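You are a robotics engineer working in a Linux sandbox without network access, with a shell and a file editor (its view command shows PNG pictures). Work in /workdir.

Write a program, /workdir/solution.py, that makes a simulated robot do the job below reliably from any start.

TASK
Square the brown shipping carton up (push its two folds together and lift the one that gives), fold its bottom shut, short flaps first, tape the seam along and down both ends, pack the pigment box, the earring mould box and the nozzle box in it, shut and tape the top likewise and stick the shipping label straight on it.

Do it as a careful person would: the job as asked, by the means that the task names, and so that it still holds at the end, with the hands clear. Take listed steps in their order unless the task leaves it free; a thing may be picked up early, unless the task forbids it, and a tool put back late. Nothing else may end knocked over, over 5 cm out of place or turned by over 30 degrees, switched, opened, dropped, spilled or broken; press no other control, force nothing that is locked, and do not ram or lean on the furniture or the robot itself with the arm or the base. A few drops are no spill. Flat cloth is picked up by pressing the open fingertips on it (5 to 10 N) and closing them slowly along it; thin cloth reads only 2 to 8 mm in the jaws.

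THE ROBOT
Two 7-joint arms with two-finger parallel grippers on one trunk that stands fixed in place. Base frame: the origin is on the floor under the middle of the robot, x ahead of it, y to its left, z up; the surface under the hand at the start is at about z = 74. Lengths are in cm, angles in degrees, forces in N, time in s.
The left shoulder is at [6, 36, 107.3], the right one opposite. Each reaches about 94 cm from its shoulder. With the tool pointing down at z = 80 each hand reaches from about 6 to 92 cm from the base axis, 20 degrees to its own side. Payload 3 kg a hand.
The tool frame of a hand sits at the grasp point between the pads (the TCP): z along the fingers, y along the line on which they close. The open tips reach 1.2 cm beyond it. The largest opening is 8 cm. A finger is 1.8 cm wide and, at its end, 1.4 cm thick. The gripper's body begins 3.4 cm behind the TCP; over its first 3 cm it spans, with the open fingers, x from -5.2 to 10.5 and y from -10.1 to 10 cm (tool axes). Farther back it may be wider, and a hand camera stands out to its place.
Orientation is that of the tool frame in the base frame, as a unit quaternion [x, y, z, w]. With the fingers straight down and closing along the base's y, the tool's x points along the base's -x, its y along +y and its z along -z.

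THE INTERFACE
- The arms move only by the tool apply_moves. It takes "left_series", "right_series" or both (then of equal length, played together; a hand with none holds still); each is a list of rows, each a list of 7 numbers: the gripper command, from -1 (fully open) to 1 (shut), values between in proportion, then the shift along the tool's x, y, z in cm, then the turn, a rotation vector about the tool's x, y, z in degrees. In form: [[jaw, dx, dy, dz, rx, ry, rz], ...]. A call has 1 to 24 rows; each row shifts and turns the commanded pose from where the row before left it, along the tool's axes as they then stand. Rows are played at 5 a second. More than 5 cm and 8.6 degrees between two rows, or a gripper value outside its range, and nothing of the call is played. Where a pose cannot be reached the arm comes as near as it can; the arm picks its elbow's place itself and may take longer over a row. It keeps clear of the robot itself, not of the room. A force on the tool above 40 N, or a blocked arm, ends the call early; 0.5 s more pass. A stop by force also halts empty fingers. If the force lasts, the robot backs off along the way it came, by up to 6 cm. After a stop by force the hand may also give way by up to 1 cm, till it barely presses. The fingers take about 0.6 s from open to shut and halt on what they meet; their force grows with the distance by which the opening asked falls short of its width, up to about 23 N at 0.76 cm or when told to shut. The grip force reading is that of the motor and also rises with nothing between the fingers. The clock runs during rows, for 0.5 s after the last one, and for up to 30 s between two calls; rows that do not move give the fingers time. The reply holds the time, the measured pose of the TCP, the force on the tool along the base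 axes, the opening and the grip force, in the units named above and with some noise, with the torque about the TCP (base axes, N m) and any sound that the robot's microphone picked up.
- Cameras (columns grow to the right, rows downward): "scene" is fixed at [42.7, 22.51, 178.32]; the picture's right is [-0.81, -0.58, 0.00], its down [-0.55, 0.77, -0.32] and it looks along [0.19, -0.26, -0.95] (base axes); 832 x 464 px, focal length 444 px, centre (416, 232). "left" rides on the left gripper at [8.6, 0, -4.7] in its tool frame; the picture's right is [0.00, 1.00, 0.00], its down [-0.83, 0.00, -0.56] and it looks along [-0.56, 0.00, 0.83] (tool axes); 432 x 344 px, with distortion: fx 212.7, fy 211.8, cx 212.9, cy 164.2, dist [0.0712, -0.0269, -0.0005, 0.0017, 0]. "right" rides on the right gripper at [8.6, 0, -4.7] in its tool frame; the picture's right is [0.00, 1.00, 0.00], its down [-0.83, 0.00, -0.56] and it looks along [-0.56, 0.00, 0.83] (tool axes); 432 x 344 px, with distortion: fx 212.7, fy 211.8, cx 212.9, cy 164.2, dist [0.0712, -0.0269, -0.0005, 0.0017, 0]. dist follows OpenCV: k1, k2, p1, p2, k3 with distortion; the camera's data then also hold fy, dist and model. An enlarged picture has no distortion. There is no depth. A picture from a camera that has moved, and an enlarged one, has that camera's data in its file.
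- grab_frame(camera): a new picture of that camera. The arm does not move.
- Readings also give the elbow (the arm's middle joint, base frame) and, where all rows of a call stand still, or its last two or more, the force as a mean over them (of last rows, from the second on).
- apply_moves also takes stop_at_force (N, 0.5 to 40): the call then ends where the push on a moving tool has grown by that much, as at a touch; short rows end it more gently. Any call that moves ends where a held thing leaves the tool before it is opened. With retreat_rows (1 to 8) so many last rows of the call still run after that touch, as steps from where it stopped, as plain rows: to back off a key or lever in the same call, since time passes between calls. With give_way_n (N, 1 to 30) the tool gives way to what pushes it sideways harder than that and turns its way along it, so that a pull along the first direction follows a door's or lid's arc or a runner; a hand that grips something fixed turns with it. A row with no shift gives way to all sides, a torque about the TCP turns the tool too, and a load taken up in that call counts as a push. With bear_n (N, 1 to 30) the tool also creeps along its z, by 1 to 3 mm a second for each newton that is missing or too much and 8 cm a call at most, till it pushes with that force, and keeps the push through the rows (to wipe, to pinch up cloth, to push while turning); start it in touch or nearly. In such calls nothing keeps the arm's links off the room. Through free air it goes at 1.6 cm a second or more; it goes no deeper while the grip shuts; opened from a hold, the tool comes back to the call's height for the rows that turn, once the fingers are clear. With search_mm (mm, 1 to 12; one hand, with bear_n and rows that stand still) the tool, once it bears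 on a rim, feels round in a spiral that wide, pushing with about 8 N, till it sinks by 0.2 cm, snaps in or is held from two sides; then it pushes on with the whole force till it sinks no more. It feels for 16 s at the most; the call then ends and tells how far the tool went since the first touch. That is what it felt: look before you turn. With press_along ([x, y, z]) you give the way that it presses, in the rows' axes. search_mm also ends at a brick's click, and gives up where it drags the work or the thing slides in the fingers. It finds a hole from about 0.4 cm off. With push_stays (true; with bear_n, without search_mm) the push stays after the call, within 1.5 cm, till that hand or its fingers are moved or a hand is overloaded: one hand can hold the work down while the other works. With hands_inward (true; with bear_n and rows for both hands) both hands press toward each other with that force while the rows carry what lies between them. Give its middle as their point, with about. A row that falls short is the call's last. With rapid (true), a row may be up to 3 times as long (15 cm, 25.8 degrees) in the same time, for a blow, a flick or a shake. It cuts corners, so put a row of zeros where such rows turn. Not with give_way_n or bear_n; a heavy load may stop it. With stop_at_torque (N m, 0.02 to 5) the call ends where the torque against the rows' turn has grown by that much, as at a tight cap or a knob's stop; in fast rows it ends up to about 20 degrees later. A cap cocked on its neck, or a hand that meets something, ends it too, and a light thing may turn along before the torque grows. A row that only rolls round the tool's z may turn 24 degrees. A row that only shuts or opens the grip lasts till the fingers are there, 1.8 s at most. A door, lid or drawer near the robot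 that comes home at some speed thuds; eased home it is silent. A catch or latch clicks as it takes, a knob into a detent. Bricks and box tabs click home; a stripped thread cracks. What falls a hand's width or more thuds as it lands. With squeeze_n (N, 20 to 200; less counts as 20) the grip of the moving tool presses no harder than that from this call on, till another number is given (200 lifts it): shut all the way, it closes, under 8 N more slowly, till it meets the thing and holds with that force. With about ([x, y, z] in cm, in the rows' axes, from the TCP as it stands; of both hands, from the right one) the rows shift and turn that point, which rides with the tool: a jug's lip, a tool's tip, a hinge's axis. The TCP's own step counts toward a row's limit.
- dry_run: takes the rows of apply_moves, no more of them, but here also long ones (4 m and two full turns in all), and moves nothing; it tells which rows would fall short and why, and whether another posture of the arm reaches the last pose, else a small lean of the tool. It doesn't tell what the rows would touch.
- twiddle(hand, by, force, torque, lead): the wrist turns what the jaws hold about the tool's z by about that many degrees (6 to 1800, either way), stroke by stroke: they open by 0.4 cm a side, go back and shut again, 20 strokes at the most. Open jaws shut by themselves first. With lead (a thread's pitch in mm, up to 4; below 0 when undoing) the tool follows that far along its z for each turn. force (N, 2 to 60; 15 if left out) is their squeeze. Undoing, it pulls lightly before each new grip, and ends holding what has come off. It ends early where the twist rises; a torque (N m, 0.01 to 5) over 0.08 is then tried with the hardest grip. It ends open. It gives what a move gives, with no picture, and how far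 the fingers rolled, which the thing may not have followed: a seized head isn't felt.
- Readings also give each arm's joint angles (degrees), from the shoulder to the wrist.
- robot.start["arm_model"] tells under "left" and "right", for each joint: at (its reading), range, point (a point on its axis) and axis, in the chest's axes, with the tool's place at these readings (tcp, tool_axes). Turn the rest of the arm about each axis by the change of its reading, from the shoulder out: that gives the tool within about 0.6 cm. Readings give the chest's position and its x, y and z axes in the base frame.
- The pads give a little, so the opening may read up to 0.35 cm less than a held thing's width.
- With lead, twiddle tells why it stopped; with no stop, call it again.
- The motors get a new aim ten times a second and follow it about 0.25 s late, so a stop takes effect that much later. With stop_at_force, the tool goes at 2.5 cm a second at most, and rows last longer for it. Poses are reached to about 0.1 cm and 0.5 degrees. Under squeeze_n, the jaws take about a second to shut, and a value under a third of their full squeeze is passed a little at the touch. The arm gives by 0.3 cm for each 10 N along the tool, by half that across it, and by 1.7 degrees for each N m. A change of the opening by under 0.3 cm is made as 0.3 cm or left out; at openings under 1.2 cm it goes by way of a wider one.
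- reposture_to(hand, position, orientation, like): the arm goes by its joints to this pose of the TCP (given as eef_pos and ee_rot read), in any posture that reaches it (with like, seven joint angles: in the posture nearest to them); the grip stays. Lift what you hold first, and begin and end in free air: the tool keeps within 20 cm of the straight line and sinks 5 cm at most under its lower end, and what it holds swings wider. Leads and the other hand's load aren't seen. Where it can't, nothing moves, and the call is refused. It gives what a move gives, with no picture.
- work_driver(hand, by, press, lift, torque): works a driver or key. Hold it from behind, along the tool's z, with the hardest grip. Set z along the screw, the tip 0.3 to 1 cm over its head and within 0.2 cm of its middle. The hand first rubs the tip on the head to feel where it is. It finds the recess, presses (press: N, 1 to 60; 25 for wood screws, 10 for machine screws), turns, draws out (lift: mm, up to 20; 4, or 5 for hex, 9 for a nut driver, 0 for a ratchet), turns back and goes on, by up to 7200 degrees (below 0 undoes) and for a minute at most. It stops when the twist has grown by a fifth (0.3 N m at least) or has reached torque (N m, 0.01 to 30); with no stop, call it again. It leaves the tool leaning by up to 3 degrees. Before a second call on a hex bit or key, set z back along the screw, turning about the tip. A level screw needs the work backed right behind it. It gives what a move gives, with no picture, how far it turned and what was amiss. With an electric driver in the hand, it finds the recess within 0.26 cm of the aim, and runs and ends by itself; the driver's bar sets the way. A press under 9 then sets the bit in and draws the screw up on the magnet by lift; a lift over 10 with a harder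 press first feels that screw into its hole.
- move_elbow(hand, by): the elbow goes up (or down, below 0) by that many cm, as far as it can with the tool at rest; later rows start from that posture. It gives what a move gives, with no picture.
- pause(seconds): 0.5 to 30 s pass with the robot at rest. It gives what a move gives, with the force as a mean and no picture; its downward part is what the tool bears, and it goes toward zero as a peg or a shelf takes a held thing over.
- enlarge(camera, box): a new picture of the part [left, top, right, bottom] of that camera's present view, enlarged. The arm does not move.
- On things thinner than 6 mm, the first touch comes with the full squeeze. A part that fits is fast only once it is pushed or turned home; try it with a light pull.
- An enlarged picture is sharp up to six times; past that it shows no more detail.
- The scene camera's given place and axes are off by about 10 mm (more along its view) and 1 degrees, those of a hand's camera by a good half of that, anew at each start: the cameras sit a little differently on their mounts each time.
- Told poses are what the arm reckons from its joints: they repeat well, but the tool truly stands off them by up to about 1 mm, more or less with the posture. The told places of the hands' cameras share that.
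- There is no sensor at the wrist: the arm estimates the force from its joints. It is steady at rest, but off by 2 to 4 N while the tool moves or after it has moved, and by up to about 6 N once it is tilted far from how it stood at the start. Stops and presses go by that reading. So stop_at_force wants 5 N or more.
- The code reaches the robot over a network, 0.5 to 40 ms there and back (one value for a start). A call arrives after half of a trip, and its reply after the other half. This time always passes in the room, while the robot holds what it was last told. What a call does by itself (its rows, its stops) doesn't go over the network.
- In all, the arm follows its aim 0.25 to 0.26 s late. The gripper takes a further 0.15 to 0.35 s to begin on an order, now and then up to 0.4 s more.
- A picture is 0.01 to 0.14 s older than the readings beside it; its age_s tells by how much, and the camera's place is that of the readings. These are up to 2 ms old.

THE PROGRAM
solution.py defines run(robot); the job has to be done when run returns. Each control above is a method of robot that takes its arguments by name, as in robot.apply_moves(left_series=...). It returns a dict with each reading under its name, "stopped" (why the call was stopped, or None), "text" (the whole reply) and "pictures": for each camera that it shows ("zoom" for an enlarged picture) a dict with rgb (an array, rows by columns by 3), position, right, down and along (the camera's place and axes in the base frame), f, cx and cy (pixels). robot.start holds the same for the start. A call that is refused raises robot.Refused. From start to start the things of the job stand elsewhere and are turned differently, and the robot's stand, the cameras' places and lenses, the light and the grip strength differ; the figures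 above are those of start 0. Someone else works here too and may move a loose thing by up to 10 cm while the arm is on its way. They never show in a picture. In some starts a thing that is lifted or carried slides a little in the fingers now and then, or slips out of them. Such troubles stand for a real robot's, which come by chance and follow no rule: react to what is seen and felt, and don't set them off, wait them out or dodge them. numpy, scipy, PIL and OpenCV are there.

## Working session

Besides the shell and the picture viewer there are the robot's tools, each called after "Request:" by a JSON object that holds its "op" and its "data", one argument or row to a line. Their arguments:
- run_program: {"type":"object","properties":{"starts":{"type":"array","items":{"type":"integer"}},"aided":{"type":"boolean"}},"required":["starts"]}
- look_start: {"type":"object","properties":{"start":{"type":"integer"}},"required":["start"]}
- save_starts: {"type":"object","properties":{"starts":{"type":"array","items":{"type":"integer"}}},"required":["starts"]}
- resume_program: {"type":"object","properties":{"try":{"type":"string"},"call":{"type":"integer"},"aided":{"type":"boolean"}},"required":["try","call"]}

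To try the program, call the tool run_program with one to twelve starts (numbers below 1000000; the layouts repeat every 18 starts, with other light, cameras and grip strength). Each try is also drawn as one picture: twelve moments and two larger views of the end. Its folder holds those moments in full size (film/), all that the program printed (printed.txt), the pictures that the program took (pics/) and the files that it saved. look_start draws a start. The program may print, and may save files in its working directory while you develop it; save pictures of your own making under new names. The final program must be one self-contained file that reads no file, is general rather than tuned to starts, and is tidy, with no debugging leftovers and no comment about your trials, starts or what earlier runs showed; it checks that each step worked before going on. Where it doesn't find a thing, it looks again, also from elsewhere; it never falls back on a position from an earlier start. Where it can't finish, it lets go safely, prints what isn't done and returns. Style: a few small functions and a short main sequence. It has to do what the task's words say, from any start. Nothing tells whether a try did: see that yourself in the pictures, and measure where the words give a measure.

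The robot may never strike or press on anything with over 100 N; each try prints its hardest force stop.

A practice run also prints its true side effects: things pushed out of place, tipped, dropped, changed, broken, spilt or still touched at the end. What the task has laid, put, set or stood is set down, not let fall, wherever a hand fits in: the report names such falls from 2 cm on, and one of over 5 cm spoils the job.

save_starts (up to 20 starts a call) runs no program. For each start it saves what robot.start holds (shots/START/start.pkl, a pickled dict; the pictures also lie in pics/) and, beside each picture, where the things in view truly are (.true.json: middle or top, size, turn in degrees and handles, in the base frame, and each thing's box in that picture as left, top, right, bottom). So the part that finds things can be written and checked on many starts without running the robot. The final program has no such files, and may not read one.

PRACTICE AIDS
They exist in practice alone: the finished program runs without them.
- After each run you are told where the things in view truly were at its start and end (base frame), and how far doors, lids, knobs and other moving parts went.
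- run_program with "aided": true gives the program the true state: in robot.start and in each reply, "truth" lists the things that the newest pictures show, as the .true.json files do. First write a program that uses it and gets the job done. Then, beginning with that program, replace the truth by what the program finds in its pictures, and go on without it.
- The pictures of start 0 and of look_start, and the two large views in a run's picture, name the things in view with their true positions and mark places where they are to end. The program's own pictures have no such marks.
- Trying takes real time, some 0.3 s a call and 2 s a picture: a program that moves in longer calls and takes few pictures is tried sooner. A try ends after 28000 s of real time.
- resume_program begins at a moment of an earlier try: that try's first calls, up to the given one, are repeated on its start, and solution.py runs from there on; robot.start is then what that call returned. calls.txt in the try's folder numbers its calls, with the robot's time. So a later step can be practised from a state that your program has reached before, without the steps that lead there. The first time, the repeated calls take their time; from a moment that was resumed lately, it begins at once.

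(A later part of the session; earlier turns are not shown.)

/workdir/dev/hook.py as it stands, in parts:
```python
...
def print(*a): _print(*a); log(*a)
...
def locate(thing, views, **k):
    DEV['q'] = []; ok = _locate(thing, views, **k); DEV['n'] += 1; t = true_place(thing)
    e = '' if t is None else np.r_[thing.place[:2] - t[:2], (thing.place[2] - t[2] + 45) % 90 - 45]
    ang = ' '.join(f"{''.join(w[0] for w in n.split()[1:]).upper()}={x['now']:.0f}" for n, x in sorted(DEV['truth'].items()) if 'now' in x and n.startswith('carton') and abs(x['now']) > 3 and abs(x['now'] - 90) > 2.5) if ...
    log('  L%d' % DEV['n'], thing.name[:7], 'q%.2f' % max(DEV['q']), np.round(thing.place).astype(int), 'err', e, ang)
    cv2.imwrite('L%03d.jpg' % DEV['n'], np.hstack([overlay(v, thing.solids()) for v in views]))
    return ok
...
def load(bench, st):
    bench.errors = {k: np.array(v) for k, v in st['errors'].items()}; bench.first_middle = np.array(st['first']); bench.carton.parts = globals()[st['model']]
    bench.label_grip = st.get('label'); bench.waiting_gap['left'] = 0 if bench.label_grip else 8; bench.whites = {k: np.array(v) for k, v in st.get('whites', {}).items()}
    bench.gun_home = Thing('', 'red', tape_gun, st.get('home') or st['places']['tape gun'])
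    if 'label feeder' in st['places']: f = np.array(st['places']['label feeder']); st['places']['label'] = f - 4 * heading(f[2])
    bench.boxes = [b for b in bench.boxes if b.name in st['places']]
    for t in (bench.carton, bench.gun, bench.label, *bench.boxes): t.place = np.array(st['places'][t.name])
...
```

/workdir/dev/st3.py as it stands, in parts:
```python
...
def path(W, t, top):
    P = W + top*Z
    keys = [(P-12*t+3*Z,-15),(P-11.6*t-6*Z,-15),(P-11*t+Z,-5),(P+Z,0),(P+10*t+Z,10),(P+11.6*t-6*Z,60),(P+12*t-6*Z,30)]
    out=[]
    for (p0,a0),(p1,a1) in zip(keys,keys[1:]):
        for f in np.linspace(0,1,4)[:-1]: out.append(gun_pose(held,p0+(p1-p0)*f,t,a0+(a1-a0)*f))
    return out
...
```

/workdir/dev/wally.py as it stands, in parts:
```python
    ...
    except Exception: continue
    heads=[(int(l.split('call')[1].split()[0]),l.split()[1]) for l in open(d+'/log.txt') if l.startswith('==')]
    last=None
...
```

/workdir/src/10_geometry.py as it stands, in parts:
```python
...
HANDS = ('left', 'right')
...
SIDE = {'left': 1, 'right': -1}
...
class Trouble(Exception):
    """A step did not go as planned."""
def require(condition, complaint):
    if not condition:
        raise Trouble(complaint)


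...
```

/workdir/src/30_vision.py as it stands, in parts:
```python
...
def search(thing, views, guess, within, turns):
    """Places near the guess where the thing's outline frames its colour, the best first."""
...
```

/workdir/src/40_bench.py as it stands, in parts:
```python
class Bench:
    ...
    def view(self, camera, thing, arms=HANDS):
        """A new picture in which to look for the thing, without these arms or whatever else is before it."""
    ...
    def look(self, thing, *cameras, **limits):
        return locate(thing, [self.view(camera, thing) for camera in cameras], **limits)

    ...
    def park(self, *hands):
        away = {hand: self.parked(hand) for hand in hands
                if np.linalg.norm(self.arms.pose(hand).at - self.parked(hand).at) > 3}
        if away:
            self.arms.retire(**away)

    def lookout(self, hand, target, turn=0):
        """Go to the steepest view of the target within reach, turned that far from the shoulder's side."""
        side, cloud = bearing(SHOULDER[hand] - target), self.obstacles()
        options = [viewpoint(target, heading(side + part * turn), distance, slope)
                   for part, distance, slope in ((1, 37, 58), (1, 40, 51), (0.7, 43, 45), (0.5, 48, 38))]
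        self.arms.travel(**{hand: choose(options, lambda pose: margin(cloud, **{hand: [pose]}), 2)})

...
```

View /workdir/runs/124_start323/L004.jpg

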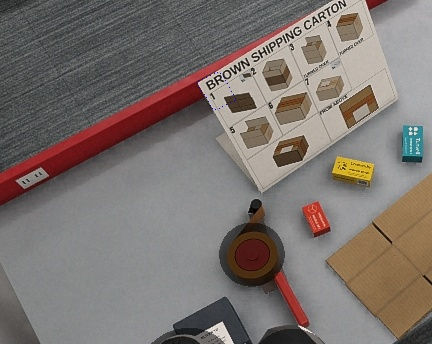

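View /workdir/runs/124_start324/L005.jpg

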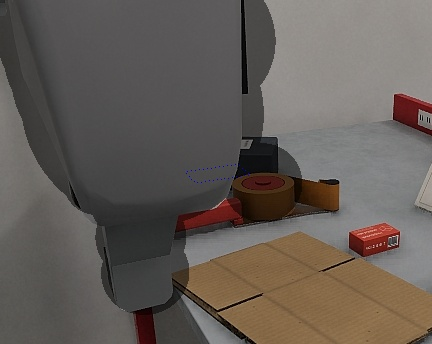

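```bash
cd /workdir && grep -H " label q" runs/12[04]_*/log.txt runs/11[0-9]_*/log.txt | sed 's#runs/##; s#/log.txt##' | awk '{print}' | cut -c1-110 | sort -t q -k2 | head -60
```

```text
124_start324:  L75 label q0.00 [ 67  41 -28] err [ 35.38  -3.37 -27.9 ] 
124_start325:  L76 label q0.00 [39 33 12] err [  3.64 -11.4   12.27] 
120_start220:  L72 label q0.00 [67 38 25] err [ 34.02 -13.96  25.28] 
124_start321:  L81 label q0.02 [51 39  2] err [17.66 -5.38  2.47] 
117_start119:  L76 label q0.03 [ 67  37 -27] err [ 34.12 -14.96 -26.63] 
120_start108:  L75 label q0.03 [ 67  41 -28] err [ 35.04 -11.27 -27.84] 
120_start125:  L72 label q0.03 [48 43 -4] err [14.77 -9.3  -4.02] 
112_start113:  L74 label q0.03 [68 28 13] err [ 35.24 -23.74  12.53] 
117_start230:  L77 label q0.03 [71 24 23] err [ 31.19 -29.64  31.89] 
120_start117:  L75 label q0.05 [50 32  7] err [ 16.12 -20.24   6.98] 
120_start123:  L73 label q0.05 [51 39  3] err [ 19.34 -17.46   2.71] 
112_start115:  L68 label q0.05 [53 37 37] err [ 21.4  -14.63  36.67] 
124_start319:  L72 label q0.05 [60 28 19] err [ 27.35 -16.48  18.85] 
124_start320:  L71 label q0.05 [71 24 23] err [ 39.1  -19.5   22.86] 
124_start316:  L73 label q0.07 [58 28 -4] err [ 24.51 -16.46  -3.93] 
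120_start123:  L85 label q0.08 [51 39  3] err [ 19.34 -17.46   2.71] 
124_start312:  L73 label q0.08 [73 26 13] err [ 40.45 -17.56  13.14] 
120_start123:  L77 label q0.10 [51 39  3] err [ 19.34 -17.46   2.71] 
120_start123:  L81 label q0.10 [51 39  3] err [ 19.34 -17.46   2.71] 
117_start221:  L70 label q0.10 [68 28 12] err [ 35.33 -23.66  12.42] 
120_start121:  L70 label q0.11 [60 28 19] err [ 27.54 -24.47  19.01] 
124_start315:  L72 label q0.12 [50 32  7] err [ 15.81 -12.23   7.3 ] 
112_start110:  L73 label q0.14 [ 57  35 -12] err [ 24.68 -16.69 -11.56] 
120_start120:  L71 label q0.14 [ 59  33 -12] err [ 26.38 -19.47 -12.24] 
112_start112:  L70 label q0.15 [67 38 25] err [ 33.62 -13.83  25.15] 
120_start124:  L68 label q0.17 [70 27 37] err [ 37.69 -24.86  37.49] 
120_start123:  L78 label q0.18 [51 39  3] err [ 19.34 -17.46   2.71] 
120_start123:  L82 label q0.19 [51 39  3] err [ 19.24 -17.46   2.71] 
120_start123:  L74 label q0.19 [51 39  3] err [ 19.34 -17.46   2.71] 
112_start111:  L70 label q0.21 [67 28  4] err [ 34.71 -24.31   4.17] 
117_start254:  L74 label q0.22 [ 57  35 -11] err [ 24.42 -16.74 -11.36] 
120_start123:  L86 label q0.22 [51 39  3] err [ 19.24 -17.36   2.71] 
117_start118:  L70 label q0.22 [58 28 -4] err [ 24.46 -24.46  -3.83] 
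120_start122:  L70 label q0.22 [71 24 23] err [ 39.49 -27.78  22.79] 
112_start116:  L68 label q0.23 [55 28 31] err [ 23.36 -24.41  31.39] 
112_start114:  L68 label q0.23 [73 26 13] err [ 40.39 -25.48  12.93] 
124_start324:  L72 label q0.24 [ 67  41 -28] err [ 0.02  0.09 -0.35] 
112_start109:  L86 label q0.24 [39 33 12] err [  3.79 -19.13  12.4 ] 
117_start253:  L77 label q0.24 [39 33 12] err [  4.24 -19.28  12.14] 
120_start123:  L79 label q0.33 [51 39  3] err [  4.64 -10.86 -40.29] 
120_start123:  L75 label q0.33 [51 39  3] err [  4.74 -10.86 -40.29] 
120_start123:  L87 label q0.33 [51 39  3] err [  4.74 -10.86 -40.29] 
120_start123:  L83 label q0.35 [51 39  3] err [  4.74 -10.86 -40.29] 
124_start324:  L5 label q0.47 [60 25  0] err [ -7.2 -15.7  28. ] 
124_start323:  L76 label q0.54 [103  12  -5] err [ 54.68 -30.51  -0.95] 
124_start323:  L74 label q0.54 [103  12  -5] err [ 54.68 -30.51  -1.04] 
124_start323:  L78 label q0.54 [103  12  -5] err [ 54.69 -30.52  -0.96] 
124_start323:  L68 label q0.54 [103  12  -5] err [ 54.71 -30.52  -1.08] 
124_start323:  L72 label q0.54 [103  12  -5] err [ 54.71 -30.52  -1.13] 
124_start323:  L4 label q0.54 [103  12  -6] err [ 54.71 -30.52  -1.58] 
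112_start110:  L77 label q0.93 [ 55 -14  22] err [0.07 0.18 0.59] 
112_start109:  L85 label q0.96 [39 33 12] err [0.09 0.07 0.4 ] 
120_start124:  L67 label q0.96 [70 27 37] err [-0.01  0.04 -0.51] 
120_start125:  L76 label q0.97 [ 48 -14  18] err [-0.07  0.06 -0.37] 
120_start120:  L69 label q0.97 [ 59  32 -12] err [ 0.06 -0.2   0.27] 
120_start120:  L4 label q0.97 [ 59  32 -12] err [ 0.07 -0.2   0.06] 
124_start312:  L77 label q0.97 [ 60 -14  12] err [0.01 0.08 0.85] 
117_start253:  L76 label q0.97 [39 33 12] err [0.04 0.02 0.14] 
124_start315:  L4 label q0.97 [49 32  8] err [-0.27 -0.05  0.6 ] 
124_start315:  L68 label q0.97 [49 32  8] err [-0.27 -0.05  0.67] 
```

```bash
cd /workdir && cat src/10_geometry.py; python3 - <<'E'
import pickle,glob,json,numpy as np
for n in range(18):
    s=pickle.load(open(f'shots/{n}/start.pkl','rb')); p=s['pictures']['scene']
    T={}
    for k in range(n,300,18):
        for f in glob.glob(f'/workdir/shots/{k}/pics/*.true.json'):
            d=json.load(open(f)); d=d if isinstance(d,list) else d.get('things',d)
            for t in d:
                if 'centre' in t: T[t['name']]=t['centre'][:2]
    print(n,np.round(p['position'],0),np.round(p['along'],2),T.get('shipping label'),T.get('red tape gun'))
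E
```

```text
"""Squares up, folds, tapes, packs and labels a shipping carton with two arms.

Lengths are in cm and angles in degrees. The scene camera tells roughly where things are; the
hand cameras, calibrated on the flat carton, measure them by fitting models to their outlines.
"""
import contextlib
import itertools
import re
from collections import namedtuple

import cv2
import numpy as np
from scipy.spatial import cKDTree
from scipy.spatial.transform import Rotation

X, Y, Z = np.eye(3)
TABLE = 74.0
HANDS = ('left', 'right')
CAMERAS = (*HANDS, 'scene')
SIDE = {'left': 1, 'right': -1}
SHOULDER = {'left': np.array([6, 36, 107.3]), 'right': np.array([6, -36, 107.3])}
CAMERA = np.array([8.6, 0, -4.7])       # in the tool frame, as are the next two
TIP = np.array([0, 0, 1.2])
TIP_EDGE = np.array([-0.9, 0, 1.2])
REACH = (22.5, 71.2)                    # least and most, from the shoulder to the wrist
SAFE = TABLE + 33                       # hands travel at this height
TRUNK = 27                              # what is seen nearer than this x belongs to the robot
TRIES = 6

LONG, SHORT, FLAP, CARD = 20.0, 14.0, 7.1, 0.36
HALF_WALL = 5.05                        # of a long wall; the short ones are one card lower at each end
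FLAT = 2                                # the skew of the flat carton
FLAPS = {'skew': 3, 'right': 4, 'far': 5, 'left': 6, 'near': 7}     # where these angles stand in the carton's place
UPRIGHT = [0, 0, 0, 130, 0, 50, -45]    # joints, elbow up and tool down
CLAMPING = {'left': [30, 40, 0, 110, 120, 60], 'right': [0, 45, 0, 100, 70, 95]}    # joints, hands facing each other
TAPING = [-50, 45, 65, 90, 0, 75, 65]   # joints, the right elbow out of the left arm's way
TIPPING = (245, 335)                    # the hands' roll before and after they tip the carton up
HANDLE = np.array([-4.2, -1.77, 2.9])   # where the tape gun is gripped, in its own frame
ROLLER = np.array([14.15, -5.05, 2.9])
DEEPEST = 7.0                           # a hand's TCP gets no nearer than this to the table inside the carton
LABEL = (9.5, 6)
BOXES = {'pigment box': ('yellow', (9, 4.5, 3.5)), 'earring mould box': ('teal', (8.5, 4.8, 3)),
         'nozzle box': ('red', (7, 4, 2.8))}

Pose = namedtuple('Pose', 'at axes gap')


class Trouble(Exception):
    """A step did not go as planned."""


def require(condition, complaint):
    if not condition:
        raise Trouble(complaint)


# ---------------------------------------------------------------------------------- geometry

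def sin(angle):
    return np.sin(np.radians(angle))


def cos(angle):
    return np.cos(np.radians(angle))


def unit(vector):
    return vector / max(np.linalg.norm(vector), 1e-9)


def heading(angle):
    return np.array([cos(angle), sin(angle), 0])


def bearing(vector):
    return np.degrees(np.arctan2(vector[1], vector[0]))


def turned(vector):
    """The rotation matrix of a rotation vector."""
    return Rotation.from_rotvec(vector, degrees=True).as_matrix()


def turn_of(matrix):
    return Rotation.from_matrix(matrix).as_rotvec(degrees=True)


def frame(z, x):
    z = unit(z)
    x = unit(x - z * (x @ z))
    return np.column_stack([x, np.cross(z, x), z])


def leaning(side, angle=0):
    """Tool axes pointing down, with the camera on the given side and the wrist leaning that way."""
    return frame(-cos(angle) * Z - sin(angle) * side, side)


def touching(point, axes, gap, tip=TIP):
    return Pose(point - axes @ tip, axes, gap)


def shifted(pose, by):
    return pose._replace(at=pose.at + by)


def block(low, high, origin=np.zeros(3), axes=np.eye(3)):
    return origin + np.array(list(itertools.product(*zip(low, high)))) @ np.array(axes)


def disc(x, y, radius, low, high):
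    return np.array([[x, y, z] + radius * heading(a) for z in (low, high) for a in range(0, 360, 15)])


def wrist_of(pose):
    return pose.at - 20.7 * pose.axes[:, 2]


def arm_spheres(hand, pose):
    """Centres and radii of spheres round the hand and forearm, and the wrist's distance from the shoulder."""
    parts = [(0, side * (pose.gap / 2 + 0.7), z, 1.0) for side in (1, -1) for z in (0.3, -1, -2.3)]
    parts += [(0, y, z, 2.5) for y in (-7.8, -4, 0, 4, 7.8) for z in (-5.8, -8.5)]
    parts += [(9, 0, -6.9, 2.5), (5, 0, -9, 2), (-4, 0, -6.4, 2.2)] + [(0, 0, z, 5.2) for z in (-14, -19, -24)]
    parts = np.array(parts)
    wrist = wrist_of(pose) + 8.8 * frame(pose.axes[:, 2], SHOULDER[hand] - wrist_of(pose))[:, 0]
    stretch = np.linalg.norm(SHOULDER[hand] - wrist)
    up, _, back = frame(SHOULDER[hand] - wrist, Z).T
    bend = np.arccos(min(1, (stretch ** 2 + 39.3 ** 2 - 32.7 ** 2) / (2 * 39.3 * stretch)))
    forearm = wrist + np.outer([0, 7, 14, 21, 28], np.cos(bend) * back + np.sin(bend) * up)
    bulge = forearm[:2] + 8 * SIDE[hand] * unit(np.cross(back, pose.axes[:, 2]))
    return np.vstack([pose.at + parts[:, :3] @ pose.axes.T, bulge, forearm]), np.r_[parts[:, 3], 5, 4, [6] * 5], stretch


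def spare_reach(hand, pose):
    stretch = arm_spheres(hand, pose)[2]
    return min(stretch - REACH[0], REACH[1] - stretch)


def drawn_in(hand, pose):
    """The pose, nearer to the shoulder if the arm would be stretched there."""
    return shifted(pose, unit(SHOULDER[hand] - wrist_of(pose)) * max(0, arm_spheres(hand, pose)[2] + 1.5 - REACH[1]))


def above(hand, pose, up):
    return drawn_in(hand, shifted(pose, up * Z))


def raised(hand, pose):
    return above(hand, pose, max(0, SAFE - pose.at[2]))


def flat(pose):
    return pose.axes[2, 2] > -0.6


def left_bend(pose):
    """By what angle the left tool points to the left of its arm; a flat tool can't lie in line with the arm."""
    return (bearing(pose.axes[:, 2]) - bearing(wrist_of(pose) - SHOULDER['left']) + 180) % 360 - 180


def attitude(hand, pose):
    """The tool's lean (a rotation vector's x and y), its heading, and how far that is from the wrist's dead zone."""
    lean = unit(np.cross(-Z, pose.axes[:, 2])) * np.degrees(np.arccos(min(1, -pose.axes[2, 2])))
    dead = bearing(wrist_of(pose) - SHOULDER[hand]) - 45 * SIDE[hand]
    twist = (bearing(turned(-lean) @ pose.axes[:, 0]) - dead) % 360
    return lean + Z * (dead + twist), min(twist, 360 - twist)


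def point_cloud(solids):
    return cKDTree(np.vstack([np.linspace(a, b, 13) for solid in solids
                              for a, b in itertools.combinations(solid[::max(1, len(solid) // 16)], 2)]))


def margin(cloud, **poses):
    """The least room that these poses (hand=list) leave to the cloud and to the limit of the arm's reach."""
    least = np.inf
    for hand in poses:
        for pose in poses[hand]:
            centres, radii, _ = arm_spheres(hand, pose)
            least = min(least, spare_reach(hand, pose), np.min(cloud.query(centres)[0] - radii))
    return least


def access(cloud, hand, pose):
    """The least room that the hand has on its way down to the pose, that of its wrist to turn included."""
    way = [pose, *(above(hand, pose, up) for up in (4, 8, 16))]
    return min(margin(cloud, **{hand: way}), (attitude(hand, pose)[1] - 25) / 5)


def choose(options, room, enough=1.0):
    """The first option that has enough room, or else the roomiest."""
    return max(options, key=lambda option: min(room(option), enough))
0 [ 43.  23. 178.] [ 0.19 -0.26 -0.95] [67.2, 40.7] [63.8, 21.2]
1 [ 10.  -5. 174.] [ 0.28  0.03 -0.96] [39.1, 32.7] [44.2, 11.6]
2 [ 30.  18. 177.] [ 0.32 -0.21 -0.93] [57.3, 35.4] [60.6, 17.7]
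3 [ 38.  10. 173.] [ 0.29 -0.23 -0.93] [67.3, 27.6] [68.9, 10.8]
4 [ 41.   5. 181.] [ 0.21 -0.01 -0.98] [66.6, 38.1] [68.0, 17.7]
5 [ 28.   5. 179.] [ 0.41 -0.09 -0.91] [68.2, 28.4] [73.7, 10.9]
6 [ 54. -12. 181.] [ 0.13  0.02 -0.99] [73.4, 26.5] [79.6, 5.0]
7 [ 27.  -1. 211.] [ 0.22  0.04 -0.97] [53.4, 37.3] [60.4, 18.7]
8 [ 46. -16. 175.] [ 0.19  0.05 -0.98] [55.2, 27.7] [61.5, 11.3]
9 [ 33.  10. 172.] [ 0.27 -0.19 -0.94] [49.6, 31.8] [63.4, 14.9]
10 [ 17.  14. 209.] [ 0.29 -0.22 -0.93] [58.4, 27.6] [56.9, 11.0]
11 [ 41.   6. 181.] [ 0.21 -0.02 -0.98] [67.0, 37.0] [61.5, 15.8]
12 [ 38.   8. 177.] [ 0.26 -0.14 -0.96] [59.2, 32.5] [60.5, 14.8]
13 [ 38.  -9. 181.] [ 0.22  0.02 -0.98] [60.4, 27.5] [63.6, 12.7]
14 [ 39.  -1. 179.] [ 0.29 -0.07 -0.95] [71.4, 24.3] [69.0, 6.6]
15 [ 27.   4. 208.] [ 0.22  0.04 -0.98] [51.4, 38.5] [65.0, 18.4]
16 [ 40.  11. 179.] [ 0.24 -0.26 -0.94] [69.6, 27.0] [65.5, 7.1]
17 [ 34.  12. 180.] [ 0.18 -0.16 -0.97] [48.6, 42.5] [59.4, 26.0]
```

View /workdir/runs/124_start324/pics/006_scene.png

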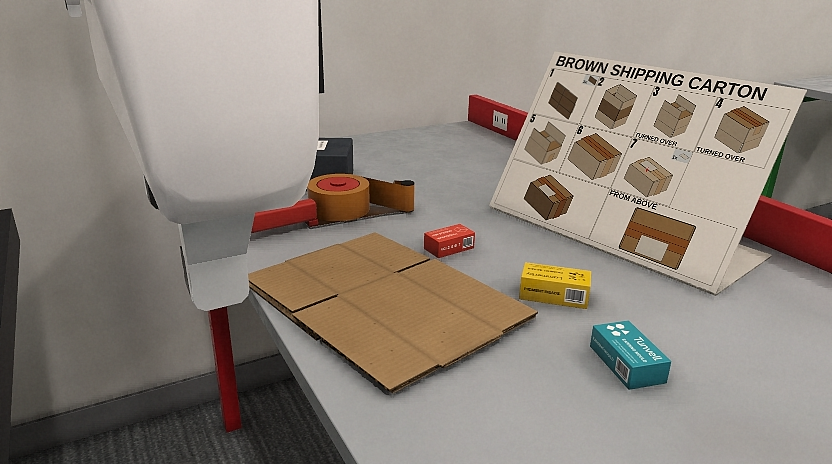

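```bash
cd /workdir && cat runs/124_start324/pics/006_scene.json; echo; cat runs/124_start324/pics/000_scene.json; echo; python3 - <<'E'
import pickle,glob,json,numpy as np,re
D={}
for f in glob.glob('runs/*/pics/000_scene.json'):
    n=int(re.search(r'start(\d+)',f)[1]); d=json.load(open(f)); D[n]=d
for f in glob.glob('shots/*/start.pkl'):
    n=int(f.split('/')[1]); D[n]=pickle.load(open(f,'rb'))['pictures']['scene']
for n,p in sorted(D.items()):
    k=[k for k in p if 'pos' in k or 'place' in k]
    a=p.get('along',None)
    if a is None: print(n,list(p)); break
    if a[2]>-0.88 or p['position'][2]<165: print(n,np.round(p['position'],0),np.round(a,2),p.get('f'))
print(len(D))
E
```

```text
{"position": [27.51, -76.16, 117.54], "right": [0.8816, -0.4721, 0.0], "down": [-0.1901, -0.355, -0.9154], "along": [0.4321, 0.807, -0.4026], "f": 637.4, "cx": 416.0, "cy": 232.0, "age_s": 0.069}
{"position": [27.51, -76.16, 117.54], "right": [0.8816, -0.4721, 0.0], "down": [-0.1901, -0.355, -0.9154], "along": [0.4321, 0.807, -0.4026], "f": 637.4, "cx": 416.0, "cy": 232.0, "age_s": 0.068}
216 [ 75. -73. 141.] [-0.09  0.72 -0.69] 531.3
241 [ 10. -89. 217.] [ 0.32  0.49 -0.81] 637.4
302 [ 46.  39. 165.] [ 0.16 -0.48 -0.86] 537.1
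324 [ 28. -76. 118.] [ 0.43  0.81 -0.4 ] 637.4
113
```

```bash
cd /workdir && grep -n "^  L\|^==" runs/124_start324/log.txt | cut -c1-120 | awk 'NR<=16 || NR>=50'
```

```text
1:== 0 find the things call 0 t 0
2:  L1 tape gu q0.35 [58  0  0] err [ -5.8 -21.2  -4. ] 
3:  L2 tape gu q0.94 [64 21  4] err [-0.26  0.02  0.45] 
4:  L3 carton q0.80 [ 58  -1 -78   2] err [-1.31  1.17 -1.02] BW=178
5:  L4 tape gu q0.85 [64 21  6] err [-0.14  0.04  2.41] 
6:  L5 label q0.47 [60 25  0] err [ -7.2 -15.7  28. ] 
7:  L6 label q1.00 [ 67  41 -28] err [ 0.02  0.09 -0.35] 
8:  L7 pigment q1.00 [ 82 -18 -44] err [0.09 0.08 0.3 ] 
9:  L8 earring q1.00 [ 80 -35  75] err [ 0.04 -0.08 -0.75] 
10:  L9 nozzle  q0.97 [77  1  7] err [-0.01  0.11  2.12] 
11:== 1 square the carton up call 44 t 66
12:  L10 carton q0.95 [ 59  -2 -77   2] err [ 0.04 -0.13 -0.37] BW=178
19:  L11 carton q0.95 [ 62 -13 -77  91] err [0.06 0.03 0.22] 
20:== 2 stand it up call 65 t 105
21:  L12 carton q0.90 [ 62 -14 -77  91] err [-0.08 -0.03  0.12] 
27:  L13 carton q0.92 [ 59 -22  90  89   0  -2   1   0] err [-0.02  0.04  0.29] 
113:== 12 pack the pigment box call 298 t 496
115:  L38 pigment q1.00 [ 82 -18 -44] err [0.08 0.08 0.29] 
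116:  L39 pigment q1.00 [ 82 -18 -44] err [0.06 0.05 0.4 ] 
119:  L40 carton q0.83 [ 59 -17  23  92 -53   0 -53   1] err [0.11 0.12 0.45] BTF=-54 FTF=-53
125:  L41 carton q0.86 [ 59 -17  23  92 -53   1 -53   3] err [0.15 0.06 0.35] BTF=-54 FTF=-53
126:== 13 pack the earring mould box call 325 t 539
128:  L42 earring q1.00 [ 80 -35  76] err [ 0.04 -0.07 -0.21] 
129:  L43 earring q0.62 [ 79 -35  76] err [-0.11 -0.14  0.  ] 
131:  L44 carton q0.88 [ 59 -17  23  92 -53   1 -53   3] err [0.15 0.05 0.37] BTF=-54 FTF=-53
133:  L45 earring q1.00 [ 79 -28  76] err [ 0.03  0.05 -0.8 ] 
134:  L46 carton q0.89 [ 59 -17  23  92 -53   1 -54   0] err [0.25 0.12 0.35] BTF=-54 FTF=-53
135:  L47 carton q0.88 [ 58 -14  22  92 -53   0 -52   3] err [ 0.04  0.04 -0.44] BTF=-54 FTF=-53
136:  L48 earring q1.00 [ 79 -28  77] err [0.01 0.1  0.13] 
139:  L49 carton q0.89 [ 58 -14  22  92 -53   0 -52   3] err [ 0.02  0.01 -0.42] BTF=-54 FTF=-53
145:  L50 carton q0.88 [ 59 -14  22  92 -53   1 -52   3] err [ 0.03  0.02 -0.43] BTF=-54 FTF=-53
146:== 14 pack the nozzle box call 388 t 634
148:  L51 nozzle  q0.00 [77  1  7] err [-0.01  0.11  2.12] 
149:  L52 nozzle  q0.98 [77  1  6] err [-0.12  0.02  0.61] 
154:  L53 carton q0.86 [ 59 -14  22  92 -52   0 -50   5] err [ 0.02  0.   -0.42] BTF=-54 FTF=-53
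163:  L54 carton q0.88 [ 59 -14  22  92 -53   1 -52   3] err [ 0.02  0.01 -0.41] BTF=-54 FTF=-53
164:== 15 bring the carton back call 415 t 673
165:  L55 carton q0.88 [ 59 -14  22  92 -53   1 -53   1] err [ 0.11  0.07 -0.24] BTF=-54 FTF=-53
166:  L56 carton q0.88 [ 59 -17  16  92 -53   1 -53   2] err [ 0.08  0.02 -0.07] BTF=-54 FTF=-53
167:== 16 fold the far top flap call 432 t 699
168:  L57 carton q0.87 [ 59 -17  16  92 -55   0 -53   2] err [ 0.08  0.02 -0.04] BTF=-54 FTF=-53
170:  L58 carton q0.88 [ 59 -17  16  92 -53  65 -53   2] err [ 0.13 -0.01  0.06] BTF=-54 FTF=-53 RTF=64
171:== 17 fold the near top flap call 450 t 729
172:  L59 carton q0.89 [ 59 -17  16  92 -53  65 -53   2] err [0.17 0.01 0.28] BTF=-54 FTF=-53 RTF=64
175:  L60 carton q0.89 [ 59 -17  16  92 -53  66 -53  65] err [0.09 0.06 0.09] BTF=-54 FTF=-53 LTF=63 RTF=64
176:== 18 fold the long top flaps call 468 t 759
177:  L61 carton q0.89 [ 59 -17  16  92 -54  73 -53  74] err [0.09 0.11 0.17] BTF=-54 FTF=-53 LTF=63 RTF=64
184:  L62 carton q0.89 [ 59 -17  16  92  52  83  50  83] err [0.17 0.08 0.35] BTF=50 FTF=50
185:== 19 tape the top call 489 t 799
186:  L63 carton q0.90 [ 59 -17  16  92  50  82  50  83] err [0.19 0.07 0.28] BTF=50 FTF=50
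187:  L64 carton q0.88 [ 59 -17  22  92  52  84  50  85] err [ 0.13 -0.    0.39] BTF=50 FTF=50
188:  L65 tape gu q0.88 [64 21  7] err [-0.1   0.09  1.96] 
189:  L66 tape gu q0.93 [64 21  5] err [-0.07  0.02 -0.04] 
194:  L67 grip q0.74 roller [-17.53  -3.28   5.55] true [-17.5   -3.36   5.65]
196:  L68 carton q0.89 [ 59 -17  22  93  51  84  50  85] err [0.19 0.03 0.48] BTF=50 FTF=50
200:  L69 carton q0.81 [ 59 -17  22  93  93  90  88  90] err [ 0.18 -0.01  0.06] 
227:  L70 carton q0.89 [ 59 -17  22  92  86  83  85  90] err [0.17 0.03 0.49] 
228:== 20 put the tape gun back call 564 t 925
229:  L71 tape gu q0.85 [63 21  7] err [-0.1  0.   1.7] 
230:== 21 take the label call 568 t 931
231:  L72 label q0.24 [ 67  41 -28] err [ 0.02  0.09 -0.35] 
232:  L73 label q1.00 [ 67  41 -28] err [ 0.    0.05 -0.06] 
233:  L74 label q1.00 [ 67  41 -28] err [-0.02 -0.07  0.1 ] 
235:  L75 label q0.00 [ 67  41 -28] err [ 35.38  -3.37 -27.9 ] 
236:== 22 stick the label on call 585 t 964
237:  L76 carton q0.90 [ 59 -17  22  92  86  83  85  90] err [0.17 0.03 0.49] 
238:  L77 carton q0.88 [ 59 -17  22  92  86  83  86  90] err [0.16 0.04 0.45] 
244:== 23 see it sit straight call 605 t 1009
245:  L78 carton q0.86 [ 59 -17  23  92  86  83  85  90] err [-0.01  0.07 -0.39] 
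246:  L79 label q1.00 [ 55 -15  22] err [-0.05  0.09 -0.15] 
```

View /workdir/runs/124_start323/pics/006_scene.png

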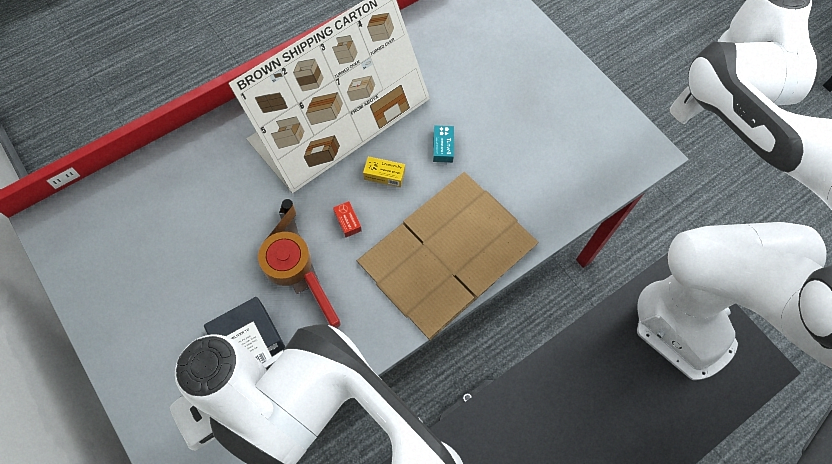

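```bash
cd /workdir && cat runs/124_start323/pics/006_scene.json; echo; sed -n 1,8p runs/124_start323/joints.txt | cut -c1-220; cat dev/hook.py; cat dev/kin.py
```

```text
{"position": [8.97, 35.15, 207.71], "right": [-0.5818, -0.8134, 0.0], "down": [-0.7413, 0.5302, -0.4116], "along": [0.3348, -0.2394, -0.9114], "f": 637.4, "cx": 416.0, "cy": 232.0, "age_s": 0.123}
1 rise:281 1 -13 1 132 0 60 2 | 12 0 5 117 0 61 18 |
2 travel:286 -7 -54 -8 161 -6 72 -10 | -9 -48 -19 157 -15 70 -17 |
3 reposture:292 -19 -54 1 161 1 72 -18 | -9 -48 -19 157 -15 70 -17 |
4 reposture:292 -19 -54 1 161 1 72 -18 | -31 -46 0 157 0 68 -31 |
7 travel:286 15 4 16 123 -4 53 -72 | -31 -46 0 157 0 68 -31 |
9 rise:281 15 0 16 118 -2 62 -73 | -31 -46 0 157 0 68 -31 |
10 travel:286 16 -7 22 136 2 51 -14 | -31 -46 0 157 0 68 -31 |
12 rise:281 17 -12 21 131 4 62 -16 | -31 -46 0 157 0 68 -31 |


# ---- dev hooks
import pickle, os, time, traceback
np.set_printoptions(precision=2, suppress=True, linewidth=220)
DEV = dict(truth={}, n=0, calls=0, stop=None, first=0, state=None, tries=2)
_print = print
def log(*a): _print(*a, file=open('log.txt', 'a'))
def print(*a): _print(*a); log(*a)
class Spy:
    def __init__(self, r): self._r = r; DEV['calls'] = (DEV['state'] or {}).get('call', 0); self.start = r.start; self.Refused = r.Refused
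    def __getattr__(self, name):
        f = getattr(self._r, name)
        def call(**k):
            r = f(**k); DEV['calls'] += 1
            for t in r.get('truth', []): DEV['truth'][t['name'].replace('brown shipping ', '')] = t
            if name in ('apply_moves', 'reposture_to'):
                import inspect
                where = [f'{x.function}:{x.lineno}' for x in inspect.stack(0)[1:6] if x.function not in ('play', 'move', '<genexpr>', 'call', 'roll')][0]
                F = ' '.join(f"{h[0]}{np.round(r[h + '_ft_force']).astype(int)}" for h in HANDS if np.linalg.norm(r[h + '_ft_force']) > 4.5)
                odd = [l[:230] for l in r['text'].split('\n') if 'heard' in l or 'reach' in l or 'stopped' in l.lower() or 'held back' in l]
                big = max(np.linalg.norm(r[h + '_ft_force']) for h in HANDS) > 27
                if 'lay_tape' in where or 'gun' in where or 'measure' in where or 'tape_seam' in where: F = F if big else ''
                if F or odd and odd != ['heard: rip'] and odd != ['heard: rip, rip']: log('   .', DEV['calls'], where, F, *odd)
                _print(DEV['calls'], where, *[' '.join('%d' % x for x in r[h + '_joint angles']) + ' |' for h in HANDS], file=open('joints.txt', 'a'))
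                for t in r.get('truth', []):
                    for h in HANDS:
                        if t['name'] in BOXES and 2 < r[h + '_finger_gap'] < 6.5 and np.linalg.norm(np.array(t['centre']) - r[h + '_eef_pos']) < 9:
                            log('     roller held', DEV['calls'], where, t['name'][:7], Rotation.from_quat(r[h + '_ee_rot']).as_matrix().T @ (np.array(t['centre']) - r[h + '_eef_pos']), 'z %.1f' % (t['centre'][2] - TABLE), 'g', r[h + '_finger_gap'])
                if DEV.get('grip') is not None and 'lay_tape' in where:
                    p = Rotation.from_quat(r['right_ee_rot']).as_matrix(); g = DEV['grip']; c = DEV['bench'].carton; w = np.array(r['right_eef_pos']) + p @ (g.at + g.axes @ ROLLER) - rim(c) - .18 * Z
                    log('     roller', DEV['calls'], c.axes @ w, 'F', np.round(c.axes @ r['right_ft_force'], 1), 'T%.2f' % (c.axes[1] @ r['right_wrist_torque']), 'g%.2f' % r['right_finger_gap'], *re.findall('heard: (.*)', r['text']))
            return r
        return call
def overlay(view, solids):
    im = np.clip(view.rgb * 150, 0, 255).astype(np.uint8); im[~view.known] //= 2
    d = [view.project(s) for s in solids]; w, n = outline(d)
    for p in w @ np.vstack(d):
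        if abs(p).max() < 5000: cv2.circle(im, tuple(np.int32(np.round(p))), 0, (0, 0, 255), -1)
    if im.shape[1] > 500:
        c = np.clip(np.vstack(d).mean(0), [216, 172], [616, 292]).astype(int); im = im[c[1] - 172:c[1] + 172, c[0] - 216:c[0] + 216]
    return im[..., ::-1]
_fit = fit
def fit(views, colour, shapes, start, spread):
    v, q = _fit(views, colour, shapes, start, spread); DEV.setdefault('q', []).append(q); return v, q
def true_place(thing):
    T = DEV['truth']
    if thing.name == 'carton':
        c = T.get('carton')
        if not c: return None
        if thing.parts is lying_carton: return np.array([*c['centre'][:2], c['yaw']])
        n = heading(c['yaw'] + 90); p = np.array(c['centre'])
        return min((np.array([*(p + sg * 7.18 * n)[:2], c['yaw']]) for sg in (1, -1)), key=lambda a: np.linalg.norm(a[:2] - thing.place[:2]))
    t = T.get({'tape gun': 'red tape gun', 'label': 'shipping label'}.get(thing.name, thing.name))
    return t and np.array([*t['centre'][:2], t['yaw']])
_locate = locate
def locate(thing, views, **k):
    DEV['q'] = []; ok = _locate(thing, views, **k); DEV['n'] += 1; t = true_place(thing)
    e = '' if t is None else np.r_[thing.place[:2] - t[:2], (thing.place[2] - t[2] + 45) % 90 - 45]
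    ang = ' '.join(f"{''.join(w[0] for w in n.split()[1:]).upper()}={x['now']:.0f}" for n, x in sorted(DEV['truth'].items()) if 'now' in x and n.startswith('carton') and abs(x['now']) > 3 and abs(x['now'] - 90) > 2.5) if thing.name == 'carton' else ''
    log('  L%d' % DEV['n'], thing.name[:7], 'q%.2f' % max(DEV['q']), np.round(thing.place).astype(int), 'err', e, ang)
    cv2.imwrite('L%03d.jpg' % DEV['n'], np.hstack([overlay(v, thing.solids()) for v in views]))
    return ok
_measure_grip = measure_grip
def measure_grip(bench):
    views = []; old = bench.view
    bench.view = lambda *a: views.append(old(*a)) or views[-1]
    try: g = _measure_grip(bench)
    finally: del bench.view
    p = bench.arms.pose('right'); DEV['n'] += 1
    cv2.imwrite('L%03d.jpg' % DEV['n'], np.hstack([overlay(v, [p.at + (g.at + x @ g.axes.T) @ p.axes.T for x in [gun_handle(-4.05)]]) for v in views]))
    t = DEV['truth'].get('red tape gun'); tr = ''
    if t and 'handles' in t:
        cen = p.axes.T @ (np.array(t['centre']) - p.at); d = cen - p.axes.T @ (np.array(t['handles'][0]) - p.at); a = unit(d * [1, 0, 1]); tr = cen + 14.15 * a - 5.05 * Y
    log('  L%d grip q%.2f roller' % (DEV['n'], DEV['q'][-1]), g.at + g.axes @ ROLLER, 'true', tr); DEV['grip'] = g
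    return g
_seen = seen_inside
def seen_inside(bench, box, camera):
    ns = np.nansum; got = []
    np.nansum = lambda a: got.append(ns(a)) or got[-1]
    try: r = _seen(bench, box, camera)
    finally: np.nansum = ns
    log('  inside', box.name[:7], camera, '%.1f' % got[-1]); return r
_shows = View.shows
def shows(self, colour, points):
    r = _shows(self, colour, points)
    if colour == 'card': log('  flap' if np.nanmean(r) < .97 else '     roller flap', np.round(r, 1))
    return r
View.shows = shows
def dump(bench):
    return dict(label=bench.label_grip, whites={k: v.tolist() for k, v in bench.whites.items()}, errors={k: np.round(v, 3).tolist() for k, v in bench.errors.items()}, first=np.round(bench.first_middle, 2).tolist(), model=bench.carton.parts.__name__, home=None if bench.gun_home is None else bench.gun_home.place.tolist(),
                places={t.name: np.round(t.place, 2).tolist() for t in (bench.carton, bench.gun, bench.label, *bench.boxes)})
def load(bench, st):
    bench.errors = {k: np.array(v) for k, v in st['errors'].items()}; bench.first_middle = np.array(st['first']); bench.carton.parts = globals()[st['model']]
    bench.label_grip = st.get('label'); bench.waiting_gap['left'] = 0 if bench.label_grip else 8; bench.whites = {k: np.array(v) for k, v in st.get('whites', {}).items()}
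    bench.gun_home = Thing('', 'red', tape_gun, st.get('home') or st['places']['tape gun'])
    if 'label feeder' in st['places']: f = np.array(st['places']['label feeder']); st['places']['label'] = f - 4 * heading(f[2])
    bench.boxes = [b for b in bench.boxes if b.name in st['places']]
    for t in (bench.carton, bench.gun, bench.label, *bench.boxes): t.place = np.array(st['places'][t.name])
def run(robot):
    import json
    bench = Bench(Spy(robot))
    DEV['bench'] = bench
    if DEV['state']: load(bench, DEV['state'])
    for i, (title, step, *args) in list(enumerate(STEPS))[DEV['first']:DEV['stop']]:
        log('==', i, title, 'call', DEV['calls'], 't %.0f' % bench.arms.readings['time_s'])
        if i: json.dump(dict(dump(bench), call=DEV['calls']), open('state%02d.json' % i, 'w'))
        if not attempt(bench, title, step, *args): print('FAILED', title); break
    else:
        json.dump(dict(dump(bench), call=DEV['calls']), open('state%02d.json' % (i + 1), 'w')); print('FINISHED', DEV['calls'])
    if DEV['stop'] is None: let_go(bench)
import pickle, numpy as np
from scipy.spatial.transform import Rotation as Rot
_s = pickle.load(open('/workdir/shots/0/start.pkl', 'rb'))
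class Arm:
    def __init__(s, model, chest):
        s.at = np.array(model['at']); s.lim = np.array(model['range']); s.pt = np.array(model['point']) + chest
        s.ax = np.array(model['axis']); s.ax /= np.linalg.norm(s.ax, axis=1)[:, None]
        s.tcp = np.array(model['tcp']) + chest; s.R = Rot.from_matrix(np.array(model['tool_axes']).T).as_matrix()
        s.K = [np.array([[0, -a[2], a[1]], [a[2], 0, -a[0]], [-a[1], a[0], 0]]) for a in s.ax]; s.K2 = [k @ k for k in s.K]
    def fk(s, q):
        R, t = np.eye(3), np.zeros(3); pts, axs = [], []
        for i, d in enumerate(np.radians(q - s.at)):
            pts.append(R @ s.pt[i] + t); axs.append(R @ s.ax[i])
            Q = np.eye(3) + np.sin(d) * s.K[i] + (1 - np.cos(d)) * s.K2[i]
            t = t + R @ (s.pt[i] - Q @ s.pt[i]); R = R @ Q
        return R @ s.tcp + t, R @ s.R, np.array(pts), np.array(axs)
    def ik(s, p, R, q, iters=60, centre=0.05):
        q = np.array(q, float); mid = s.lim.mean(1); half = (s.lim[:, 1] - s.lim[:, 0]) / 2
        for it in range(iters):
            a, A, pts, axs = s.fk(q)
            e = np.r_[(p - a) / 30, Rot.from_matrix(R @ A.T).as_rotvec()]
            if np.linalg.norm(e) < 1e-3 and it > 3: break
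            J = np.vstack([np.cross(axs, a - pts).T / 30, axs.T])
            Ji = J.T @ np.linalg.inv(J @ J.T + 1e-3 * np.eye(6))
            n = (q - mid) / half
            dq = Ji @ e + (np.eye(7) - Ji @ J) @ (-centre * n ** 5 * 4)
            q = np.clip(q + np.degrees(dq * min(1, 0.4 / np.abs(dq).max())), s.lim[:, 0] + 1, s.lim[:, 1] - 1)
        return q, np.linalg.norm(e)
    def margin(s, q): return np.minimum(q - s.lim[:, 0], s.lim[:, 1] - q).min()
ARM = {h: Arm(_s['arm_model'][h], np.array(_s['chest position'])) for h in ('left', 'right')}
```

```bash
cd /workdir && python3 - <<'E'
import sys; sys.path.insert(0,'dev'); from ed import sub
sub('30','''def locate(thing, views, **limits):
    """Measure the thing anew, which may have come to lie another way; tells whether it was found."""''','''def locate(thing, views, least=0.5, **limits):
    """Measure the thing anew, which may have come to lie another way; tells whether enough of its outline fits."""''')
sub('30','''    if fits[best][1] > 0.5:
        (thing.colour, thing.parts), thing.place = best, fits[best][0]
    return fits[best][1] > 0.5''','''    if fits[best][1] > least:
        (thing.colour, thing.parts), thing.place = best, fits[best][0]
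    return fits[best][1] > least''')
sub('40','''        """Search the table for the thing, with one camera after the other."""
        self.park(*HANDS)
        turns = range(-176, 181, 8) if thing is self.gun else range(-88, 89, 8)
        for camera in ('scene', 'right', 'left'):
            if camera in HANDS:
                self.lookout(camera, thing.at, -50 * SIDE[camera])
            found = self.look(thing, camera, within=within, turns=turns)
            self.park(*HANDS)
            if found:
                return
        raise Trouble(f'the {thing.name} is not to be seen')''','''        """Search the table with one camera after the other, until one sees the thing clearly or all agree on it."""
        self.park(*HANDS)
        views, turns = [], range(-176, 181, 8) if thing is self.gun else range(-88, 89, 8)
        for camera in ('scene', 'right', 'left'):
            if camera in HANDS:
                self.lookout(camera, thing.at, -50 * SIDE[camera])
            views.append(self.view(camera, thing))
            self.park(*HANDS)
            if locate(thing, views[-1:], 0.72, within=within, turns=turns):
                return
        require(locate(thing, views, within=within, turns=turns), f'the {thing.name} is not to be seen')''')
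E
for d in runs/124_*; do echo $d; awk '/^== 1 /{f=1} /^== 2 /{f=0} f' $d/log.txt | cut -c1-150 | tail -n +2; done; sed -n 58,75p src/50_steps.py
```

```text
runs/124_start312
  L8 carton q0.89 [  67  -25 -100    2] err [-0.04 -0.18  0.44] BW=178
   . 40 square_up:761 l[ 2 11  0] r[ -2 -10  -1]
   . 41 square_up:762 l[ 2 11  0] r[ -2 -11  -1]
   . 42 square_up:763 r[ 1 -5  7]
   . 43 square_up:763 r[-1 -2 13]
   . 44 square_up:764 r[ 0  1 11]
   . 46 square_up:766 r[-2 -1  9]
  L9 carton q0.92 [ 67 -24 -99  91] err [ 0.18  0.1  -0.19] 
runs/124_start315
  L8 carton q0.95 [  58  -16 -101    2] err [ 0.02 -0.11  0.58] BW=178
   . 40 square_up:761 l[-1 12 -1] r[-1 -9 -1]
   . 41 square_up:762 l[ 0 11 -1] r[-2 -9 -1]
   . 42 square_up:763 r[ 0 -4  6]
   . 43 square_up:763 l[3 5 0] r[-3 -2 14]
   . 44 square_up:764 r[ 0  1 14]
   . 46 square_up:766 r[-1  0  8]
  L9 carton q0.97 [  55  -27 -101   91] err [-0.07  0.03 -0.19] 
runs/124_start316
  L8 carton q0.99 [ 52 -30 -55   2] err [0.07 0.1  0.13] BW=178
   . 40 square_up:761 l[-8 10  2] r[ 10 -11  -1]
   . 41 square_up:762 l[-7  7  1] r[ 7 -9  0]
  L9 carton q1.00 [ 54 -33 -55  25] err [ 0.03  0.1  -0.16] BW=155 LW=25 RW=25
Trying to square the carton up: the carton is not square
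  L10 carton q1.00 [ 54 -33 -55  25] err [ 0.03  0.1  -0.17] BW=155 LW=25 RW=25
  L11 carton q0.94 [ 54 -33 -55  25] err [ 0.02  0.09 -0.09] BW=155 LW=25 RW=25
   . 73 square_up:761 l[-7  5  4] r[ 6 -8  5]
   . 74 square_up:762 l[-7  5  4] r[ 6 -8  5]
   . 75 square_up:763 r[-1 -4 17]
   . 76 square_up:763 r[-1 -3 15]
   . 77 square_up:764 r[-3 -1 15]
   . 78 square_up:765 r[ 1 -3  6]
   . 79 square_up:766 r[-2 -4 13]
  L12 carton q0.99 [ 56 -35 -55  91] err [ 0.17  0.11 -0.25] 
runs/124_start319
  L8 carton q0.98 [ 55 -21 -67   2] err [-0.    0.02 -0.52] BW=178
   . 39 square_up:761 l[-6 13  2] r[  6 -13   0]
   . 40 square_up:762 l[-6 12  2] r[  5 -12   2]
   . 41 square_up:763 r[ 4 -7  7]
   . 42 square_up:763 r[-3 -4 15]
   . 43 square_up:764 l[ 0  0 -4] r[-3 -2 14]
   . 44 square_up:765 r[-2 -4  6]
   . 45 square_up:766 r[-4 -3 10]
  L9 carton q1.00 [ 59 -32 -67  91] err [ 0.12 -0.01 -0.61] 
runs/124_start320
  L8 carton q0.78 [  63  -21 -107    2] err [-0.12  0.04  0.54] BW=178
   . 40 square_up:761 l[ 4 12  1] r[ -3 -12   0]
   . 41 square_up:762 l[ 2 12  1] r[ -4 -10   1]
   . 42 square_up:763 l[2 6 2] r[-6 -5 14]
   . 43 square_up:763 l[1 6 0] r[-4 -1 13]
   . 44 square_up:764 r[-2  2 10]
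   . 45 square_up:765 r[-3 -4  6]
   . 46 square_up:766 r[-4 -4 10]
  L9 carton q0.93 [  61  -27 -107   90] err [0.06 0.2  0.32] 
runs/124_start321
  L8 carton q0.98 [  54   -3 -112    2] err [ 0.06  0.03 -0.45] BW=178
   . 40 square_up:761 l[ 6 13 -1] r[ -5 -14   2]
   . 41 square_up:762 l[ 6 10  0] r[ -5 -11   1]
   . 42 square_up:763  stopped in row 24 (right hand): the force on the tool passed its limit at 40 N (the readings are from after the stop); the comm
Trying to square the carton up: a move was stopped: stopped in row 24 (right hand): the force on the tool passed its limit at 40 N (the readings are f
  L9 carton q0.93 [  51  -11 -113   21] err [-0.03  0.11 -1.18] BW=158 LW=22 RW=22
  L10 carton q0.95 [  51  -11 -113   22] err [-0.05  0.06 -1.19] BW=158 LW=22 RW=22
   . 59 square_up:761 l[ 7 10  0] r[-1 -9  4]
   . 60 square_up:762 l[ 6 10  0] r[-1 -9  4]
   . 61 square_up:763 r[-6 -6 13]
   . 62 square_up:763 r[-2 -2 10]
   . 63 square_up:764 r[-1  0  8]
   . 65 square_up:766 r[-1 -2  7]
  L11 carton q0.93 [  46  -22 -114   91] err [-0.19 -0.02 -0.56] 
runs/124_start323
  L8 carton q0.95 [ 44   3 -83   2] err [ 0.03 -0.11 -0.41] BW=178
   . 40 square_up:761 l[-3 14  3] r[  0 -17   1]
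   . 41 square_up:762 l[-4 13  3] r[  1 -12   1]
   . 42 square_up:763 l[-3  2  6] r[-2 -8 11]
   . 43 square_up:763 l[-1  6  0] r[-3 -2 15]
   . 44 square_up:764 r[-3  1 12]
   . 45 square_up:765 r[-1 -2  6]
   . 46 square_up:766 r[-2 -4 12]
  L9 carton q0.97 [ 45 -10 -83  91] err [-0.   -0.17 -0.32] 
runs/124_start324
  L10 carton q0.95 [ 59  -2 -77   2] err [ 0.04 -0.13 -0.37] BW=178
   . 50 square_up:761 l[-2 13  0] r[  2 -12   0]
   . 51 square_up:762 l[ 0 12 -2] r[  2 -10   0]
   . 52 square_up:763 l[-1  4  4] r[ 1 -6  5]
   . 53 square_up:763 l[-1  4 -1] r[-3 -4 13]
   . 54 square_up:764 r[-2 -1 12]
   . 56 square_up:766 r[-2 -1  9]
  L11 carton q0.95 [ 62 -13 -77  91] err [0.06 0.03 0.22] 
runs/124_start325
  L8 carton q0.95 [ 36 -17 -72   2] err [-0.03  0.    0.54] BW=178
   . 40 square_up:761 l[-5 15  4] r[  4 -16   0]
   . 41 square_up:762 l[-4 13  4] r[  3 -14   0]
   . 42 square_up:763 r[ 1 -9  9]
   . 43 square_up:763 l[-3  5  1] r[-2 -4 16]
   . 44 square_up:764 r[-3 -1 16]
   . 45 square_up:765 r[-1 -3  6]
   . 46 square_up:766 r[-2 -4 12]
  L9 carton q0.95 [ 39 -29 -72  92] err [-0.02 -0.08 -0.38] 
    arms.move(1.2, 1, **both(folds(carton, angle, shift) for angle in range(20, 101, 5) if angle >= skew))
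    arms.move(3, left=[shifted(arms.aim['left'], up * Z - back * along) for back, up in ((4, 5), (7, 18))])
    arms.move(1.2, right=[folds(carton, angle, shift)[1] for angle in range(105, 136, 5)])
    arms.move(right=shifted(arms.aim['right'], -0.25 * Z))
    arms.wait(6)
    arms.move(1.5, right=[shifted(folds(carton, angle, shift)[1], Z * np.interp(angle, [90, 115, 130], [1.1, 0.3, 0.05]))
                          for angle in range(135, 89, -5)])
    carton.place[:2] += shift * along[:2]
    require(abs(bench.watch(skew=89)[0] - 90) < 7, 'the carton is not square')


def clamp(middle, across, half, roll):
    """Both hands' fingertips on opposite walls, rolled about the line between them."""
    way, lean = cos(roll) * np.cross(Z, across) - sin(roll) * Z, 14 * sin(roll)
    return [touching(middle - (half + 0.9 * abs(sin(lean))) * inward, frame(cos(lean) * inward + sin(lean) * way, way), 5.5)
            for inward in (across, -across)]
```

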